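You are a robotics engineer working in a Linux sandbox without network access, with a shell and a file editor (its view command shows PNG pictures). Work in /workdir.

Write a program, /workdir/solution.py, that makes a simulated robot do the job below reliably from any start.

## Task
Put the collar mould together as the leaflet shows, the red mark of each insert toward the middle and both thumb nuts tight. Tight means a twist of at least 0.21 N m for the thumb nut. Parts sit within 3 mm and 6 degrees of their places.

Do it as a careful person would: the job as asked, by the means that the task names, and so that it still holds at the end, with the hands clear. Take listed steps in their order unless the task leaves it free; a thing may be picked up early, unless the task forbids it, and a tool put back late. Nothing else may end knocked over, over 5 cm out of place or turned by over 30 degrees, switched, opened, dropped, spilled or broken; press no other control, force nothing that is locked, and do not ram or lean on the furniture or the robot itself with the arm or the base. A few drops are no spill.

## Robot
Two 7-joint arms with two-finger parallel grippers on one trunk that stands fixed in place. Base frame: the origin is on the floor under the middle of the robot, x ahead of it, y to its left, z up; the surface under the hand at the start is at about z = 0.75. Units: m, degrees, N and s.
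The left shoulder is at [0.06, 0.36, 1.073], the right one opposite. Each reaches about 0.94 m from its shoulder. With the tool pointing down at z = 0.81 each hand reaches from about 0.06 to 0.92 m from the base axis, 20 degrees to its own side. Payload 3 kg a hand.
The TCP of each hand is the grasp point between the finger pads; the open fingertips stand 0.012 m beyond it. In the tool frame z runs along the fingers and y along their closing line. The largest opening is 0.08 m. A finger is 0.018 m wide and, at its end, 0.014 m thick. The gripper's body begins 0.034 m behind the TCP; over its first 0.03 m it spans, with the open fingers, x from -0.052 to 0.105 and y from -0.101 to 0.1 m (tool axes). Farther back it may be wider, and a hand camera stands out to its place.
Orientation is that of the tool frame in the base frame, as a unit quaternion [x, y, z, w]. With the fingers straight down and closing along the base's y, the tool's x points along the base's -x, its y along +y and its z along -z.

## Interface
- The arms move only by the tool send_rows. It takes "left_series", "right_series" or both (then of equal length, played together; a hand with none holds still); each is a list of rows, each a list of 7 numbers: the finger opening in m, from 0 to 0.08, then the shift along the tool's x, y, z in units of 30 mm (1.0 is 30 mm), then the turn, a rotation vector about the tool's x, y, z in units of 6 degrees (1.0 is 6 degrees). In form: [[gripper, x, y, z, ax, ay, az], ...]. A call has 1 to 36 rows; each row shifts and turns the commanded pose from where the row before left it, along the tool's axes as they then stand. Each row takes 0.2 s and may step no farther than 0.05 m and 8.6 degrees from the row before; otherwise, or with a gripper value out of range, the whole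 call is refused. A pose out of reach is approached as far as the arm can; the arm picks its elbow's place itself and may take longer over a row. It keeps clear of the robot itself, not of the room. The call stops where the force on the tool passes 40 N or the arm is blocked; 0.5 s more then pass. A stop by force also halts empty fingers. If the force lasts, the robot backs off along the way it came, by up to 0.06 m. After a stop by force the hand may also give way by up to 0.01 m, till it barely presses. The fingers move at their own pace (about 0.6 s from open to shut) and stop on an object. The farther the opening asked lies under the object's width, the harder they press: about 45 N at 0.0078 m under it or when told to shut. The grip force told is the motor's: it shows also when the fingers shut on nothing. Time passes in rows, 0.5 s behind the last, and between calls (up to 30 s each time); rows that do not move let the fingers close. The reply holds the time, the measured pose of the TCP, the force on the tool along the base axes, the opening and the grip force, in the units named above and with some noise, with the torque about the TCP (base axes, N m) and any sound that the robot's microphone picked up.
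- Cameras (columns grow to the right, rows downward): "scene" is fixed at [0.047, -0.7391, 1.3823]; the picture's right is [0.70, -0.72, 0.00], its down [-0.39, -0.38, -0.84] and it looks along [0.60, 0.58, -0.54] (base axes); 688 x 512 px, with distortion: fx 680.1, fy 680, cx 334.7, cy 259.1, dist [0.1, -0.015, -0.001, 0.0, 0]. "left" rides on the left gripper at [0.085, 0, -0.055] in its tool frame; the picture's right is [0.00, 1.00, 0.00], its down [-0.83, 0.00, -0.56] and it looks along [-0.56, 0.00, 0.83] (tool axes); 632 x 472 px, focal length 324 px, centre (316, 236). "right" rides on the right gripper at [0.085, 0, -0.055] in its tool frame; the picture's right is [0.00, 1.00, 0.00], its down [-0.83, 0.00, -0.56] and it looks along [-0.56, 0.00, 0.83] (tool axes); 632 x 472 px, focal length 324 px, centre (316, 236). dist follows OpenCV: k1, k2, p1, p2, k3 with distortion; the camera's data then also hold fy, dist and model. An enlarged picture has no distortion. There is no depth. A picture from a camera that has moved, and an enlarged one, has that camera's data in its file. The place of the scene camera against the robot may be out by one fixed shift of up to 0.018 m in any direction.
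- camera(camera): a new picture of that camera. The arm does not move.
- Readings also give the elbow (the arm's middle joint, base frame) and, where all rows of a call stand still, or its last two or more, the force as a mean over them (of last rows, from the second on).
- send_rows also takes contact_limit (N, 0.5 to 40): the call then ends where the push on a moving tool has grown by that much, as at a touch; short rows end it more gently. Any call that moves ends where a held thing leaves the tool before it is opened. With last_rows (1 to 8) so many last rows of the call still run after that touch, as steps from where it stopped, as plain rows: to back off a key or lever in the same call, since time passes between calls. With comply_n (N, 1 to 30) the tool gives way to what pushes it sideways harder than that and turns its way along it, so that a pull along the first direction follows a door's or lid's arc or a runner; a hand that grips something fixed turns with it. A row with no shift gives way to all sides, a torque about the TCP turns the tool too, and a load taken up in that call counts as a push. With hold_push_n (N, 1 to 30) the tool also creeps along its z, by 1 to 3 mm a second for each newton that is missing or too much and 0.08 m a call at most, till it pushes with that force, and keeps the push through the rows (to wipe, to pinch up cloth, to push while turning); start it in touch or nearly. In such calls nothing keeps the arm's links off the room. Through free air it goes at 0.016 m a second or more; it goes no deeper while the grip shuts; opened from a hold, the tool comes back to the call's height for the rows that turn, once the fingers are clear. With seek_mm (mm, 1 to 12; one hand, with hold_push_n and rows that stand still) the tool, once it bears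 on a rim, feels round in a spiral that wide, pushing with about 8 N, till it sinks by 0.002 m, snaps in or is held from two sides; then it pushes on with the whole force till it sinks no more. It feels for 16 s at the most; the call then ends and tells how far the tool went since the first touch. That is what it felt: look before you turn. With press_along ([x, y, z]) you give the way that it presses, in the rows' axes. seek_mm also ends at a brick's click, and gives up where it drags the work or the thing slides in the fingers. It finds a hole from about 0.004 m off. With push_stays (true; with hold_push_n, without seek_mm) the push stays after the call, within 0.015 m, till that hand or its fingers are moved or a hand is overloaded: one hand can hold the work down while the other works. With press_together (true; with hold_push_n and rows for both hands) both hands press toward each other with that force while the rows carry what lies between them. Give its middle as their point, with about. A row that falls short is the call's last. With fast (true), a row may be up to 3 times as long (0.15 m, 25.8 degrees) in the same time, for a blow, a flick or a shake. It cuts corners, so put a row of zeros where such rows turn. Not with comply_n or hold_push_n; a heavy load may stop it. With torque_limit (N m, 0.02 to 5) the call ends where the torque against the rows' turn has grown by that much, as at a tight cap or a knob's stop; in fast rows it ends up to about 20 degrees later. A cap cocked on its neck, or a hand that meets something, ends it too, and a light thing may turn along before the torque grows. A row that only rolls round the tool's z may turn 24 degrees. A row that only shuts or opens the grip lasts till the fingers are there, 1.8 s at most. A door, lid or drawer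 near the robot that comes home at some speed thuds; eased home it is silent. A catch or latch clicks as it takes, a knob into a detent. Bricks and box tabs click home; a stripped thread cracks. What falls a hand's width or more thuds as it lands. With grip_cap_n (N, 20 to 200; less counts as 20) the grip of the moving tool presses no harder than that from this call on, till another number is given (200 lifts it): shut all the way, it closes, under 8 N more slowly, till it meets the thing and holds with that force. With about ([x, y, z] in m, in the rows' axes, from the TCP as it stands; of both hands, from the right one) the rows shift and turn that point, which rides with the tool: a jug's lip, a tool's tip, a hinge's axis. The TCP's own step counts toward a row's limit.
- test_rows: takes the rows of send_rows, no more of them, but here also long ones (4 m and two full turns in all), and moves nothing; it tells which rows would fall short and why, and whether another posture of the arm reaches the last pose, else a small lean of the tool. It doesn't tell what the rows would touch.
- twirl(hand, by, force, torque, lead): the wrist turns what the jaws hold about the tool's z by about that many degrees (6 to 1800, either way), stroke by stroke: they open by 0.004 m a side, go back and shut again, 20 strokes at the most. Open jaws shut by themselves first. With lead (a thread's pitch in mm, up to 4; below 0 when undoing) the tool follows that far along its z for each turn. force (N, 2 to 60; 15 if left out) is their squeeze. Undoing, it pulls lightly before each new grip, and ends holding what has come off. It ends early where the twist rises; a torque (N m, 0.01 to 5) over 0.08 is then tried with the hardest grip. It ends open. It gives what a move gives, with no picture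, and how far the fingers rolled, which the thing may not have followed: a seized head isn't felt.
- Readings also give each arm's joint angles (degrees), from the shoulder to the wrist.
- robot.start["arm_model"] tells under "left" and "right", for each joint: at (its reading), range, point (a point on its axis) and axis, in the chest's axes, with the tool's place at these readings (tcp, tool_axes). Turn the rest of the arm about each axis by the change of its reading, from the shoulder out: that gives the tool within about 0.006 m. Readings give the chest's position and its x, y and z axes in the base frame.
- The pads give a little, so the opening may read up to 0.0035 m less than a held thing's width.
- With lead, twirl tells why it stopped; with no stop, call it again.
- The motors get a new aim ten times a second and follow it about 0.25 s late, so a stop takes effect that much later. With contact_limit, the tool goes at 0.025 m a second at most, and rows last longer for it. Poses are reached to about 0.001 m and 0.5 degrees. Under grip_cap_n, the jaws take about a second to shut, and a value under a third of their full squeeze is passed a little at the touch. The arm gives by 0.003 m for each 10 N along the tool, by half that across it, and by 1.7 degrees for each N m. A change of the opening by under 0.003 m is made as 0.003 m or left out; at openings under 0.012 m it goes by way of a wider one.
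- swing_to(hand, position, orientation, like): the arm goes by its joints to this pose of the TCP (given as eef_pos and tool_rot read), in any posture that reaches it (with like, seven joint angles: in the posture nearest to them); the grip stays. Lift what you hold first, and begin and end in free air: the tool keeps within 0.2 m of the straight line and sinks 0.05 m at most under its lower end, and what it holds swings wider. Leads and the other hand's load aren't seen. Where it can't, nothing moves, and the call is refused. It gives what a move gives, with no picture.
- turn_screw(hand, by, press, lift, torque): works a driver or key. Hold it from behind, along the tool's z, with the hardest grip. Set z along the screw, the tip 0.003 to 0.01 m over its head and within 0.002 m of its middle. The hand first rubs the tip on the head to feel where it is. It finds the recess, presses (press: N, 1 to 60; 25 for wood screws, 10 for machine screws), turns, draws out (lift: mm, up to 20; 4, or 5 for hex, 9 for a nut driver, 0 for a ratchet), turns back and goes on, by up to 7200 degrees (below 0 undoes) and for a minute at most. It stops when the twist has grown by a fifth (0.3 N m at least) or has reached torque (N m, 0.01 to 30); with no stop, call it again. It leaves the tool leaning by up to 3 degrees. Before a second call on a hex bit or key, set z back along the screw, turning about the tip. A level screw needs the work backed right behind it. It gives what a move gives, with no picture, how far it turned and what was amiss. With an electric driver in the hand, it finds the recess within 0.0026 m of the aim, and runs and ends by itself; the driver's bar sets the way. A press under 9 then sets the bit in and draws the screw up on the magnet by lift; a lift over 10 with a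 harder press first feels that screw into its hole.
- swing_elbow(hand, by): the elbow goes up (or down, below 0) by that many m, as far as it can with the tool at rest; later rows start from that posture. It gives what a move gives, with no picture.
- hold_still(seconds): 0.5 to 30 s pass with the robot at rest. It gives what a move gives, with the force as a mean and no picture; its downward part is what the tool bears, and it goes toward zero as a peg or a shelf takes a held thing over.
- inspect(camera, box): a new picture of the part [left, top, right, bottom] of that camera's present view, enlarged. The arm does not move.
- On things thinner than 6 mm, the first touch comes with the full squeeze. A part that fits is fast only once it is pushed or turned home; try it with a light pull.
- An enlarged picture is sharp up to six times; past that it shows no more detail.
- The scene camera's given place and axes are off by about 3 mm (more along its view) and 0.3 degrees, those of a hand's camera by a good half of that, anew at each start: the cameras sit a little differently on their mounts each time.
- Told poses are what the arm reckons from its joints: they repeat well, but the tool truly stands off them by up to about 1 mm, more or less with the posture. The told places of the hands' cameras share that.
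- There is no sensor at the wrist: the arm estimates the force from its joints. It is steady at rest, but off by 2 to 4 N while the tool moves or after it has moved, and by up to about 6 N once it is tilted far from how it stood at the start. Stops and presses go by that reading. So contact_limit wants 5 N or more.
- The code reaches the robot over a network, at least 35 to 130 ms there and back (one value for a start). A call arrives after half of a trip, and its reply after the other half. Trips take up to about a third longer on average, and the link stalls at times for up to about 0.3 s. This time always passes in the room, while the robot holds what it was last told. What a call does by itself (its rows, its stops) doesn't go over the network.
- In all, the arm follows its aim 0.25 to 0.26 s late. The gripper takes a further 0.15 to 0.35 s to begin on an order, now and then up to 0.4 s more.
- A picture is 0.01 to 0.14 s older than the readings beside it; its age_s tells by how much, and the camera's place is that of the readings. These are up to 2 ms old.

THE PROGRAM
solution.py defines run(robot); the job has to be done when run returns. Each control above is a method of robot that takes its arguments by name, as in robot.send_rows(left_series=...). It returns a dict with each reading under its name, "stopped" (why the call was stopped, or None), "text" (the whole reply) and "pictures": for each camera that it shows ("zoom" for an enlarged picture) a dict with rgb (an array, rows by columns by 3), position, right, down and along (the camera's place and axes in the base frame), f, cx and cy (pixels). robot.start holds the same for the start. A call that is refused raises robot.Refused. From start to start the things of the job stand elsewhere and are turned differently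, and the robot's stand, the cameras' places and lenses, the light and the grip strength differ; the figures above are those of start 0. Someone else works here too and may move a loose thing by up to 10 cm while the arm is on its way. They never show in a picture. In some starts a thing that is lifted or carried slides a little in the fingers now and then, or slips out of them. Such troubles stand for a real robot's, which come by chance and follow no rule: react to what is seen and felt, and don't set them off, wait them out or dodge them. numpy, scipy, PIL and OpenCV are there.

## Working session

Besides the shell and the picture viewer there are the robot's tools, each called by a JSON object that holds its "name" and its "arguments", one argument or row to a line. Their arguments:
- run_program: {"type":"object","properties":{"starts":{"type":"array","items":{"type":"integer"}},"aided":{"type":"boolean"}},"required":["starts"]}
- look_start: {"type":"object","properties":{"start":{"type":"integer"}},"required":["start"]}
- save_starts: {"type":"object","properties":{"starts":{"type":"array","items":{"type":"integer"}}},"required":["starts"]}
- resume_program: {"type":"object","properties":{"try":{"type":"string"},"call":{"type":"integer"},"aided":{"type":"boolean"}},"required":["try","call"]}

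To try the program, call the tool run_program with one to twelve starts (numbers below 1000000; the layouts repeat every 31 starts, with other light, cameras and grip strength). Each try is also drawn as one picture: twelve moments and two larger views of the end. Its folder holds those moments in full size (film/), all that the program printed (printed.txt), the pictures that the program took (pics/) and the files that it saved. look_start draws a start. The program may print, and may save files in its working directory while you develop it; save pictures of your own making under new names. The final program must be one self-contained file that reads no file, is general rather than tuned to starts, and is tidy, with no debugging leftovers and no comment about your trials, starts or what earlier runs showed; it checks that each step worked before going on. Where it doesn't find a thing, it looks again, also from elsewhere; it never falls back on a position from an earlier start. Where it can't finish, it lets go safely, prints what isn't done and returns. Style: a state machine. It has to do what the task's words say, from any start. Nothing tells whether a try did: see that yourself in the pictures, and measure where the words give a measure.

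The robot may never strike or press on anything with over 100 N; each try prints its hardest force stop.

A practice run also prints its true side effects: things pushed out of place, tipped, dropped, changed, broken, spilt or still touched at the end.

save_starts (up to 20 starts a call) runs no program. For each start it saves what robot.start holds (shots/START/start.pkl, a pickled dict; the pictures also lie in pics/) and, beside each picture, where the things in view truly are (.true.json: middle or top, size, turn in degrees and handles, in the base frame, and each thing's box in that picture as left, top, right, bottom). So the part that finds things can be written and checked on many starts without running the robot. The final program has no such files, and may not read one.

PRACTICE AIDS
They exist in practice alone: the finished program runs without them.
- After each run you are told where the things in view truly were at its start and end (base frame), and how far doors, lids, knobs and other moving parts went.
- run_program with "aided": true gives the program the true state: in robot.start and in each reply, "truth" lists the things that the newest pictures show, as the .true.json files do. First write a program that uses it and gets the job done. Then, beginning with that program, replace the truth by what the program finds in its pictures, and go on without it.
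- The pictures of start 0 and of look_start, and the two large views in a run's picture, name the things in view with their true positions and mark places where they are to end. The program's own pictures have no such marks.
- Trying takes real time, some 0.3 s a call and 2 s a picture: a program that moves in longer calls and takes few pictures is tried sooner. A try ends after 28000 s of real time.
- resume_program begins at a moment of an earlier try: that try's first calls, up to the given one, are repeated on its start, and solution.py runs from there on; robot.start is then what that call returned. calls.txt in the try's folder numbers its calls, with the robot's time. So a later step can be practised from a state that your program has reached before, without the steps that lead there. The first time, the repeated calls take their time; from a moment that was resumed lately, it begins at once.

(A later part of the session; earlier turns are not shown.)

```bash
cd /workdir/dev; export OMP_NUM_THREADS=1; (timeout 400 python t36.py 1 22 > o1.txt 2>&1 &) ; timeout 400 python t36.py 2 22 > o2.txt 2>&1; sleep 25; cat o1.txt o2.txt
```

```text
L14 guide  90 f0 5s R c12.0 p29>29 w41 t90 | R c2.2 p-44>46 w12 SEAT
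L4 core p 90 f17 2s R c1.9 p-50>40 w9 SEAT
L20 guide  90 f0 4s R c1.1 p-44>46 w12 SEAT
L26 core p 90 f17 6s L c0.9 p-50>40 w9 SEAT
L28 core p 90 f17 3s R c2.3 p-44>46 w9 SEAT
L0 sprue  67 f0 5s R c0.7 p-29>38 w24 SEAT
L5 cavity 180 f0 7s L c9.8 p27>-50 w44 t103 | L c12.1 p-0>0 w25 t90 | L c5.1 p-50>10 w50 t30 | R c0.1 p-0>-0 w44 SEAT
L7 thumb  90 f0 2s R c2.4 p-44>46 w30 SEAT
L15 core p 90 f17 5s L c0.3 p-50>40 w9 SEAT
L18 thumb  90 f0 2s R c0.5 p-44>46 w30 SEAT
L4 guide  90 f0 8s R c7.6 p-0>-0 w12 t90 | R c2.5 p-50>40 w12 SEAT
L20 guide  90 f0 11s R c7.2 p-0>-0 w41 t90 | R c0.6 p-44>46 w12 SEAT
L2 guide  90 f0 6s R c5.5 p-0>-0 w12 t90 | R c0.4 p-44>46 w12 SEAT
L7 core p 90 f17 2s R c0.3 p-44>46 w9 SEAT
L27 cavity 180 f0 14s L c8.8 p27>-50 w44 t103 | L c5.1 p29>-31 w50 t30 | L c0.9 p-0>-0 w44 SEAT
L20 guide  90 f0 2s R c1.4 p-44>46 w12 SEAT
L4 thumb  48 f0 7s R c0.2 p29>-19 w30 SEAT
L18 guide  90 f0 5s R c8.7 p12>12 w41 t90 | L c0.7 p-44>46 w12 SEAT
L28 thumb  90 f0 2s R c5.5 p20>-52 w30 t18 | L c1.1 p-0>-0 w30 SEAT
L27 thumb  48 f0 6s L c0.3 p-20>28 w30 SEAT
L14 core p 90 f17 5s R c5.3 p-0>-0 w9 t90 | R c0.3 p-44>46 w9 SEAT
L23 core p 90 f17 2s R c2.3 p-44>46 w9 SEAT
22 22
L26 core p 90 f17 6s R c0.9 p-44>46 w9 SEAT
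L7 guide  90 f0 3s R c1.7 p-44>46 w12 SEAT
L15 core p 90 f17 5s L c0.3 p-44>46 w9 SEAT
L23 guide  90 f0 10s L c5.2 p-0>0 w12 t90 | R c0.1 p-44>46 w12 SEAT
L27 thumb  180 f0 12s R c8.8 p27>-50 w30 t103 | L c5.3 p-0>0 w30 t90 | L c0.3 p-44>46 w30 SEAT
L20 guide  90 f0 11s R c6.7 p-0>-0 w41 t90 | R c0.6 p-44>46 w12 SEAT
L15 thumb  180 f0 13s R c8.8 p27>-50 w30 t103 | R c5.3 p-0>-0 w30 t90 | R c0.2 p-44>46 w30 SEAT
L14 core p 90 f0 3s R c7.8 p-0>-0 w41 t90 | R c0.3 p-44>46 w9 SEAT
L18 guide  90 f0 1s R c2.8 p-50>40 w12 SEAT
L14 thumb  90 f0 3s R c1.2 p-44>46 w30 SEAT
L18 guide  90 f0 5s R c7.5 p12>12 w12 t90 | L c0.7 p-44>46 w12 SEAT
L7 guide  90 f0 2s R c0.7 p-44>46 w12 SEAT
L0 core p 90 f17 5s R c0.3 p-50>40 w9 SEAT
L26 core p 90 f17 4s R c1.3 p-50>40 w9 SEAT
L25 guide  90 f0 3s R c2.4 p-50>40 w12 SEAT
L3 core p 90 f0 5s R c6.3 p-0>-0 w9 t90 | L c0.8 p-44>46 w9 SEAT
L2 guide  90 f0 5s R c1.0 p-44>46 w12 SEAT
L15 thumb  90 f0 3s R c1.1 p-44>46 w31 SEAT
L2 guide  90 f0 3s R c1.5 p-44>46 w12 SEAT
L14 thumb  48 f0 5s R c1.4 p10>-38 w30 SEAT
L25 guide  90 f0 4s R c8.4 p12>12 w41 t90 | L c0.6 p-44>46 w12 SEAT
L26 thumb  90 f0 3s R c0.3 p-44>46 w30 SEAT
22 22
```

{"name": "run_program", "arguments": {
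  "starts": [0,2,15,20],
  "aided": true
}}

```text
start 0: the program ran to its end; ended at 1613 s after 935 calls; force stops 0; side effects: none; picture: runs/029_start0/film.png
truly, at the start (base frame, m): mould base middle [0.618, -0.022, 0.785], turned -171.0 degrees; cavity insert middle [0.708, 0.147, 0.763], turned -9.0 degrees; core pin middle [0.574, -0.211, 0.774], turned -67.0 degrees; guide pin middle [0.652, -0.431, 0.77], turned 163.0 degrees; cavity insert middle [0.631, 0.192, 0.763], turned 97.0 degrees; core pin middle [0.59, -0.246, 0.774], turned -67.0 degrees; guide pin middle [0.73, -0.332, 0.77], turned 75.0 degrees; cover plate middle [0.522, 0.239, 0.756], turned -98.0 degrees; sprue bush middle [0.617, -0.54, 0.761], turned -39.0 degrees; thumb nut middle [0.493, -0.287, 0.759], turned 87.0 degrees; thumb nut middle [0.603, -0.449, 0.759], turned -137.0 degrees; pin block middle [0.607, -0.288, 0.758], turned -67.0 degrees; leaflet middle [0.865, -0.107, 0.883], turned -91.0 degrees
truly, at the end (base frame, m): mould base middle [0.618, -0.022, 0.785], turned -171.0 degrees; cavity insert middle [0.582, -0.027, 0.779], turned 9.0 degrees; core pin middle [0.583, -0.028, 0.787], turned 6.0 degrees; guide pin middle [0.652, -0.431, 0.77], turned 163.0 degrees; cavity insert middle [0.653, -0.016, 0.779], turned -171.0 degrees; core pin middle [0.584, -0.016, 0.795], turned -61.0 degrees; guide pin middle [0.73, -0.332, 0.77], turned 75.0 degrees; cover plate middle [0.522, 0.239, 0.756], turned -98.0 degrees; sprue bush middle [0.617, -0.54, 0.761], turned -39.0 degrees; thumb nut middle [0.493, -0.287, 0.759], turned 87.0 degrees; thumb nut middle [0.603, -0.449, 0.759], turned -137.0 degrees; pin block middle [0.607, -0.288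, 0.758], turned -67.0 degrees; leaflet middle [0.865, -0.107, 0.883], turned -91.0 degrees
DROP cavity insert mid
carry: slip
the cavity insert is in its place
the cavity insert is in its place
DROP core pin aim
lower: slip
the core pin is not where it was
grasp: the fingers did not take the core pin
lower: the right hand fell short
the core pin is in its place
the core pin is not where it was
grasp: the fingers did not take the core pin
the core pin is not where it was
grasp: the fingers do not get around the core pin
the core pin is not where it was
the core pin is not where it was
grasp: the fingers did not take the core pin
grasp: the fingers do not get around the core pin
no core pin is found where a hand can take it
the core pin is not where it was
the core pin is not where it was
the core pin is not where it was
no core pin is found where a hand can take it
not done: placing a core pin, placing a guide pin, placing a guide pin, placing a cover plate, placing a sprue bush, placing a thumb nut, placing a thumb nut, tightening a thumb nut, tightening a thumb nut
t=1613

start 2: the program ran to its end; ended at 2054 s after 1329 calls; force stops 0; side effects: none; picture: runs/029_start2/film.png
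truly, at the start (base frame, m): mould base middle [0.694, -0.025, 0.785], turned -82.0 degrees; cavity insert middle [0.557, 0.062, 0.763], turned -110.0 degrees; core pin middle [0.741, -0.191, 0.774], turned -91.0 degrees; guide pin middle [0.671, -0.332, 0.77], turned 153.0 degrees; cavity insert middle [0.845, 0.257, 0.763], turned 34.0 degrees; core pin middle [0.74, -0.23, 0.774], turned -91.0 degrees; guide pin middle [0.537, 0.002, 0.77], turned -120.0 degrees; cover plate middle [0.583, 0.24, 0.756], turned -97.0 degrees; sprue bush middle [0.559, -0.164, 0.761], turned 164.0 degrees; thumb nut middle [0.61, -0.337, 0.759], turned -155.0 degrees; thumb nut middle [0.66, -0.43, 0.759], turned -117.0 degrees; pin block middle [0.739, -0.275, 0.758], turned -91.0 degrees; leaflet middle [0.897, -0.053, 0.883], turned -91.0 degrees
truly, at the end (base frame, m): mould base middle [0.694, -0.026, 0.785], turned -82.0 degrees; cavity insert middle [0.699, -0.061, 0.779], turned 98.0 degrees; core pin middle [0.689, 0.01, 0.786], turned -176.0 degrees; guide pin middle [0.556, -0.291, 0.756], turned 150.0 degrees; cavity insert middle [0.689, 0.01, 0.779], turned -82.0 degrees; core pin middle [0.699, -0.062, 0.786], turned -83.0 degrees; guide pin middle [0.704, -0.099, 0.786], turned -139.0 degrees; cover plate middle [0.583, 0.24, 0.756], turned -97.0 degrees; sprue bush middle [0.559, -0.164, 0.761], turned 164.0 degrees; thumb nut middle [0.61, -0.337, 0.759], turned -155.0 degrees; thumb nut middle [0.66, -0.43, 0.759], turned -117.0 degrees; pin block middle [0.739, -0.276, 0.758], turned -91.0 degrees
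DROP cavity insert aim
lower: slip
the cavity insert is in its place
DROP cavity insert end
carry: slip
the cavity insert is in its place
the core pin is in its place
DROP core pin end
carry: slip
no core pin is found where a hand can take it
the core pin is in its place
DROP guide pin end
carry: slip
lower: the right hand fell short
lower: the right hand fell short
lower: the right hand fell short
lower: the right hand fell short
lower: the right hand fell short
lower: the right hand fell short
lower: the right hand fell short
lower: the right hand fell short
the guide pin is not where it was
lower: the right hand fell short
lower: the right hand fell short
lower: the right hand fell short
lower: the right hand fell short
the guide pin is not where it was
the guide pin is not where it was
lower: the right hand fell short
the guide pin is not where it was
lower: the right hand fell short
the guide pin is not where it was
not done: placing a guide pin, placing a guide pin, placing a cover plate, placing a sprue bush, placing a thumb nut, placing a thumb nut, tightening a thumb nut, tightening a thumb nut
t=2053

start 15: the program ran to its end; ended at 1387 s after 788 calls; force stops 1, the hardest at 40 N; side effects: none; picture: runs/029_start15/film.png
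truly, at the start (base frame, m): mould base middle [0.599, 0.031, 0.785], turned 6.0 degrees; cavity insert middle [0.689, 0.14, 0.763], turned -96.0 degrees; core pin middle [0.492, -0.099, 0.774], turned -76.0 degrees; guide pin middle [0.719, -0.072, 0.77], turned 113.0 degrees; cavity insert middle [0.687, 0.328, 0.763], turned 91.0 degrees; core pin middle [0.502, -0.137, 0.774], turned -76.0 degrees; guide pin middle [0.689, -0.143, 0.77], turned 3.0 degrees; cover plate middle [0.575, 0.253, 0.756], turned -95.0 degrees; sprue bush middle [0.662, -0.061, 0.761], turned -136.0 degrees; thumb nut middle [0.734, -0.229, 0.759], turned 106.0 degrees; thumb nut middle [0.635, -0.26, 0.759], turned 170.0 degrees; pin block middle [0.513, -0.181, 0.758], turned -76.0 degrees; leaflet middle [0.854, 0.054, 0.883], turned -93.0 degrees
truly, at the end (base frame, m): mould base middle [0.599, 0.031, 0.785], turned 5.0 degrees; cavity insert middle [0.635, 0.035, 0.779], turned -174.0 degrees; core pin middle [0.563, 0.028, 0.786], turned -11.0 degrees; guide pin middle [0.719, -0.072, 0.77], turned 113.0 degrees; cavity insert middle [0.563, 0.028, 0.779], turned 5.0 degrees; core pin middle [0.635, 0.034, 0.786], turned -98.0 degrees; guide pin middle [0.689, -0.143, 0.77], turned 3.0 degrees; cover plate middle [0.575, 0.253, 0.756], turned -95.0 degrees; sprue bush middle [0.662, -0.061, 0.761], turned -136.0 degrees; thumb nut middle [0.734, -0.229, 0.759], turned 106.0 degrees; thumb nut middle [0.635, -0.26, 0.759], turned 170.0 degrees; pin block middle [0.512, -0.179, 0.758], turned -75.0 degrees
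DROP cavity insert end
carry: slip
the cavity insert is in its place
the cavity insert is in its place
DROP core pin low
lower: slip
the core pin is not where it was
lower: the right hand fell short
lower: the left hand fell short
the core pin is not where it was
lower: the right hand fell short
the core pin is not where it was
the core pin is not where it was
grasp: the fingers did not take the core pin
DROP core pin aim
lower: slip
the core pin is not where it was
the core pin is not where it was
the core pin is not where it was
no core pin is found where a hand can take it
no core pin is found where a hand can take it
not done: placing a core pin, placing a guide pin, placing a guide pin, placing a cover plate, placing a sprue bush, placing a thumb nut, placing a thumb nut, tightening a thumb nut, tightening a thumb nut
t=1386

start 20: the program ran to its end; ended at 2075 s after 1268 calls; force stops 1, the hardest at 40 N; side effects: none; picture: runs/029_start20/film.png
truly, at the start (base frame, m): mould base middle [0.632, -0.051, 0.785], turned -99.0 degrees; cavity insert middle [0.52, -0.055, 0.763], turned 20.0 degrees; core pin middle [0.542, -0.253, 0.774], turned -87.0 degrees; guide pin middle [0.608, -0.267, 0.77], turned 156.0 degrees; cavity insert middle [0.732, 0.237, 0.763], turned -33.0 degrees; core pin middle [0.544, -0.292, 0.774], turned -87.0 degrees; guide pin middle [0.525, -0.176, 0.77], turned -51.0 degrees; cover plate middle [0.561, 0.215, 0.756], turned -122.0 degrees; sprue bush middle [0.661, -0.466, 0.761], turned -97.0 degrees; thumb nut middle [0.475, -0.132, 0.759], turned -39.0 degrees; thumb nut middle [0.478, -0.38, 0.759], turned -172.0 degrees; pin block middle [0.546, -0.337, 0.758], turned -87.0 degrees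; leaflet middle [0.83, -0.041, 0.883], turned -84.0 degrees
truly, at the end (base frame, m): mould base middle [0.632, -0.051, 0.785], turned -99.0 degrees; cavity insert middle [0.626, -0.087, 0.779], turned 81.0 degrees; guide pin middle [0.608, -0.267, 0.77], turned 156.0 degrees; cavity insert middle [0.638, -0.016, 0.779], turned -99.0 degrees; core pin middle [0.626, -0.087, 0.786], turned -84.0 degrees; guide pin middle [0.525, -0.176, 0.77], turned -51.0 degrees; cover plate middle [0.561, 0.215, 0.756], turned -122.0 degrees; sprue bush middle [0.661, -0.466, 0.761], turned -97.0 degrees; thumb nut middle [0.475, -0.132, 0.759], turned -39.0 degrees; thumb nut middle [0.478, -0.38, 0.759], turned -172.0 degrees; pin block middle [0.545, -0.337, 0.758], turned -87.0 degrees; leaflet middle [0.83, -0.041, 0.883], turned -84.0 degrees
DROP cavity insert end
carry: slip
the cavity insert is in its place
DROP cavity insert aim
lower: slip
the cavity insert is in its place
DROP core pin mid
carry: slip
the core pin is in its place
the core pin is not where it was
the core pin is not where it was
no core pin is found where a hand can take it
the core pin is not where it was
the core pin is not where it was
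the core pin is not where it was
hunt: the right hand fell short
hunt: the left hand fell short
grasp: the right hand did not get through: stopped in row 3 (right hand): the force on the tool passed its limit at 40 N (the readings are from after the stop); the commanded pose is now the measured one
the core pin is not where it was
the core pin is not where it was
grasp: the fingers did not take the core pin
the core pin is not where it was
the core pin is not where it was
the core pin is not where it was
the core pin is not where it was
the core pin is not where it was
the core pin is not where it was
not done: placing a core pin, placing a guide pin, placing a guide pin, placing a cover plate, placing a sprue bush, placing a thumb nut, placing a thumb nut, tightening a thumb nut, tightening a thumb nut
t=2075
```

```bash
cd /workdir; cat > dev/sm.sh <<'E'
#!/bin/bash
# sm.sh run [from] [to]
grep -n "PART\|TRUE\|DROP\|  leg \|PRINT\|^SURVEY" /workdir/runs/$1/log.txt | sed -E 's/ +/ /g; s/\[ /[/g; s/; the commanded pose is now the measured one//; s/([0-9])\.[0-9]?([] )])/\1\2/g' | sed -n "${2:-1},${3:-\$}p" | cut -c1-${W:-150}
E
chmod +x dev/sm.sh; dev/sm.sh 029_start0 1 60; echo; dev/sm.sh 029_start2 1 48
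```

```text
1:SURVEY t=0 call None
16: leg cavity insert left cost 0 grasp (707 148 28 y-9 t0) goal (583 -26 16 y9 t0) seat
30:DROP cavity insert mid tool in base [-35 0 82]
31:PRINT carry: slip
36:SURVEY t=44 call 28
52: TRUE cavity insert [612 16 43] in base [-0 37 43 ] tilt 0
53: TRUE cavity insert [631 192 13] in base [46 208 13 ] tilt 0
60: PART case 0 cavity insert tilt 1 bearing 6 at [612 15 43] in base [-0 37 43] truth off [-0 0 -0] tilt 0
66: leg cavity insert right cost 0 grasp (612 15 57 y6 t0) goal (582 -27 16 y9 t0) seat
97:PRINT the cavity insert is in its place
102: leg cavity insert left cost 0 grasp (630 193 28 y-83 t0) goal (654 -15 16 y-171 t0) seat
133:PRINT the cavity insert is in its place
138: leg core pin right cost 0 grasp (575 -210 44 y68 t0) goal (582 -27 16 y114 t0) seat
159:DROP core pin aim tool in base [-35 -0 93 ]
160:PRINT lower: slip
165:SURVEY t=168 call 122
181: leg core pin right cost 0 grasp (571 -208 44 y68 t0) goal (582 -27 16 y113 t0) seat
186:PRINT the core pin is not where it was
192: PART case 1 core pin None at [571 -208 24] in base [-75 -176 24] truth off [18 -37 -0] tilt 0
194:SURVEY t=204 call 150
210: TRUE core pin [582 -27 36] in base [-36 -0 36 ] tilt 0
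211: TRUE core pin [589 -246 24] in base [-63 -217 24 ] tilt 0
218: PART case 2 core pin None at [565 -197 21] in base [-79 -165 21] truth off [24 -48 2] tilt 0
224: PART case 3 core pin None at [567 -186 4] in base [-75 -155 4] truth off [21 -59 19] tilt 0
232: PART case 4 core pin tilt 28 bearing 175 at [531 -29 56] in base [-86 5 56] truth off [50 2 -20] tilt 0
237: leg core pin right cost 6 grasp (538 -30 55 y-5 t0) goal (486 -394 37 y34 t28) table
246:PRINT grasp: the fingers did not take the core pin
250:SURVEY t=299 call 207
266: TRUE core pin [582 -27 36] in base [-36 -0 36 ] tilt 0
267: TRUE core pin [589 -246 24] in base [-63 -218 24 ] tilt 0
274: PART case 5 core pin None at [567 -197 21] in base [-76 -166 21] truth off [21 -48 2] tilt 0
280: PART case 6 core pin tilt 92 bearing 22 at [566 -192 3] in base [-77 -161 3] truth off [22 -53 20] tilt 0
285: leg core pin right cost 0 grasp (590 -246 44 y68 t0) goal (582 -26 16 y113 t0) seat
369:PRINT lower: the right hand fell short
385:SURVEY t=534 call 305
401: TRUE core pin [582 -27 36] in base [-36 -0 36 ] tilt 0
402: TRUE core pin [589 -247 24] in base [-63 -218 24 ] tilt 0
409: PART case 7 core pin tilt 94 bearing -156 at [566 -192 3] in base [-77 -161 3] truth off [22 -54 20] tilt 0
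414: leg core pin right cost 0 grasp (590 -246 44 y53 t0) goal (582 -26 16 y113 t0) seat
466:PRINT the core pin is in its place
471: leg core pin left cost 7 grasp (563 -186 13 y-65 t0) goal (670 247 4 y-120 t90) table
477:PRINT the core pin is not where it was
483: PART case 8 core pin tilt 74 bearing -164 at [560 -191 15] in base [-83 -159 15] truth off [22 163 21] tilt 2
488: leg core pin left cost 9 grasp (541 -197 28 y-164 t29) goal (635 247 3 y-60 t74) table
497:PRINT grasp: the fingers did not take the core pin
501:SURVEY t=714 call 396
518: TRUE core pin [583 -28 37] in base [-35 -0 37 ] tilt 2
519: TRUE core pin [583 -16 45] in base [-33 11 45 ] tilt 74
526: PART case 9 core pin tilt 71 bearing -169 at [562 -193 19] in base [-81 -160 19] truth off [20 165 17] tilt 2
532: PART case 10 core pin None at [565 -187 4] in base [-78 -155 4] truth off [18 159 32] tilt 2
538: PART case 11 core pin tilt 48 bearing 65 at [589 -15 39 ] in base [-27 11 39 ] truth off [-6 -1 6 ] tilt 74
544: leg core pin right cost 0 grasp (593 -5 57 y64 t29) goal (653 -15 23 y-171 t0) seat
549:PRINT the core pin is not where it was
555: PART case 12 core pin None at [589 -15 39 ] in base [-27 11 39 ] truth off [-6 -1 6 ] tilt 74
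557:SURVEY t=813 call 456
573: TRUE core pin [583 -28 37] in base [-35 -1 37 ] tilt 2
574: TRUE core pin [583 -16 45] in base [-33 10 45 ] tilt 74
582: PART case 13 core pin tilt 31 bearing -179 at [595 -28 36] in base [-23 -4 36] truth off [-12 0 0] tilt 2
588: leg core pin left cost 0 grasp (588 -28 56 y-178 t20) goal (653 -15 23 y-171 t0) seat
597:PRINT grasp: the fingers do not get around the core pin

1:SURVEY t=0 call None
16: leg cavity insert right cost 1 grasp (557 60 28 y70 t0) goal (699 -63 16 y97 t0) seat
38:DROP cavity insert aim tool in base [-36 -0 83]
39:PRINT lower: slip
44:SURVEY t=58 call 33
60: TRUE cavity insert [697 -61 37] in base [-34 2 37 ] tilt 13
61: TRUE cavity insert [845 257 13] in base [261 -186 13 ] tilt 0
68: PART case 0 cavity insert tilt 13 bearing -144 at [697 -62 37] in base [-35 2 37] truth off [-0 1 -0] tilt 13
74: leg cavity insert left cost 4 grasp (693 -61 52 y-82 t12) goal (592 -64 0 y135 t0) table
84: leg cavity insert right cost 6 grasp (694 -62 50 y-21 t9) goal (592 -64 0 y90 t0) table
112: leg cavity insert right cost 0 grasp (592 -64 28 y90 t0) goal (699 -63 16 y97 t0) seat
143:PRINT the cavity insert is in its place
148: leg cavity insert left cost 5 grasp (846 255 28 y-25 t10) goal (742 155 0 y-0 t0) table
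176: leg cavity insert left cost 0 grasp (742 155 28 y-0 t0) goal (689 10 16 y-82 t0) seat
190:DROP cavity insert end tool in base [36 0 110]
191:PRINT carry: slip
196:SURVEY t=230 call 147
212: TRUE cavity insert [699 -61 29] in base [-33 -0 29 ] tilt 0
213: TRUE cavity insert [690 6 41] in base [33 0 41 ] tilt 53
221: PART case 1 cavity insert tilt 54 bearing 93 at [689 6 41] in base [34 0 41] truth off [0 -0 -0] tilt 53
226: leg cavity insert left cost 4 grasp (689 11 45 y-87 t29) goal (592 -64 -0 y90 t0) table
257: PART case 2 cavity insert tilt 0 bearing 30 at [592 -64 12] in base [-23 105 12] truth off [-0 0 0] tilt 0
262: leg cavity insert left cost 0 grasp (592 -64 27 y30 t0) goal (689 8 16 y-82 t0) seat
271: leg cavity insert left cost 0 grasp (592 -63 27 y-89 t0) goal (689 8 16 y-82 t0) seat
302:PRINT the cavity insert is in its place
307: leg core pin right cost 0 grasp (740 -232 44 y43 t0) goal (698 -62 16 y97 t0) seat
338:PRINT the core pin is in its place
342: leg core pin right cost 0 grasp (741 -193 44 y28 t0) goal (689 10 16 y97 t0) seat
356:DROP core pin end tool in base [35 1 120]
357:PRINT carry: slip
362:SURVEY t=398 call 274
378: TRUE core pin [690 3 44] in base [30 0 44 ] tilt 103
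379: TRUE core pin [699 -62 36] in base [-35 -0 36 ] tilt 0
386: PART case 3 core pin tilt 75 bearing -86 at [692 4 38] in base [31 -2 38] truth off [-2 -1 5] tilt 103
389:PRINT no core pin is found where a hand can take it
390:SURVEY t=455 call 302
414: TRUE core pin [690 3 44] in base [30 -0 44 ] tilt 103
415: TRUE core pin [699 -62 36] in base [-35 -0 36 ] tilt 0
422: PART case 4 core pin None at [472 414 4] in base [467 160 4] truth off [217 -411 39] tilt 103
428: PART case 5 core pin tilt 77 bearing -82 at [689 2 44] in base [30 0 44] truth off [0 0 -0] tilt 103
433: leg core pin left cost 5 grasp (689 2 54 y-81 t0) goal (657 332 3 y-60 t76) table
459: PART case 6 core pin tilt 90 bearing 120 at [669 314 4] in base [341 -21 4] truth off [0 -0 0] tilt 90
464: leg core pin left cost 0 grasp (677 300 15 y-60 t44) goal (689 8 23 y-7 t0) seat
498:PRINT the core pin is in its place
503: leg guide pin right cost 0 grasp (537 1 37 y90 t0) goal (703 -99 16 y7 t0) seat
517:DROP guide pin end tool in base [-73 -0 117]
518:PRINT carry: slip
523:SURVEY t=648 call 416
```

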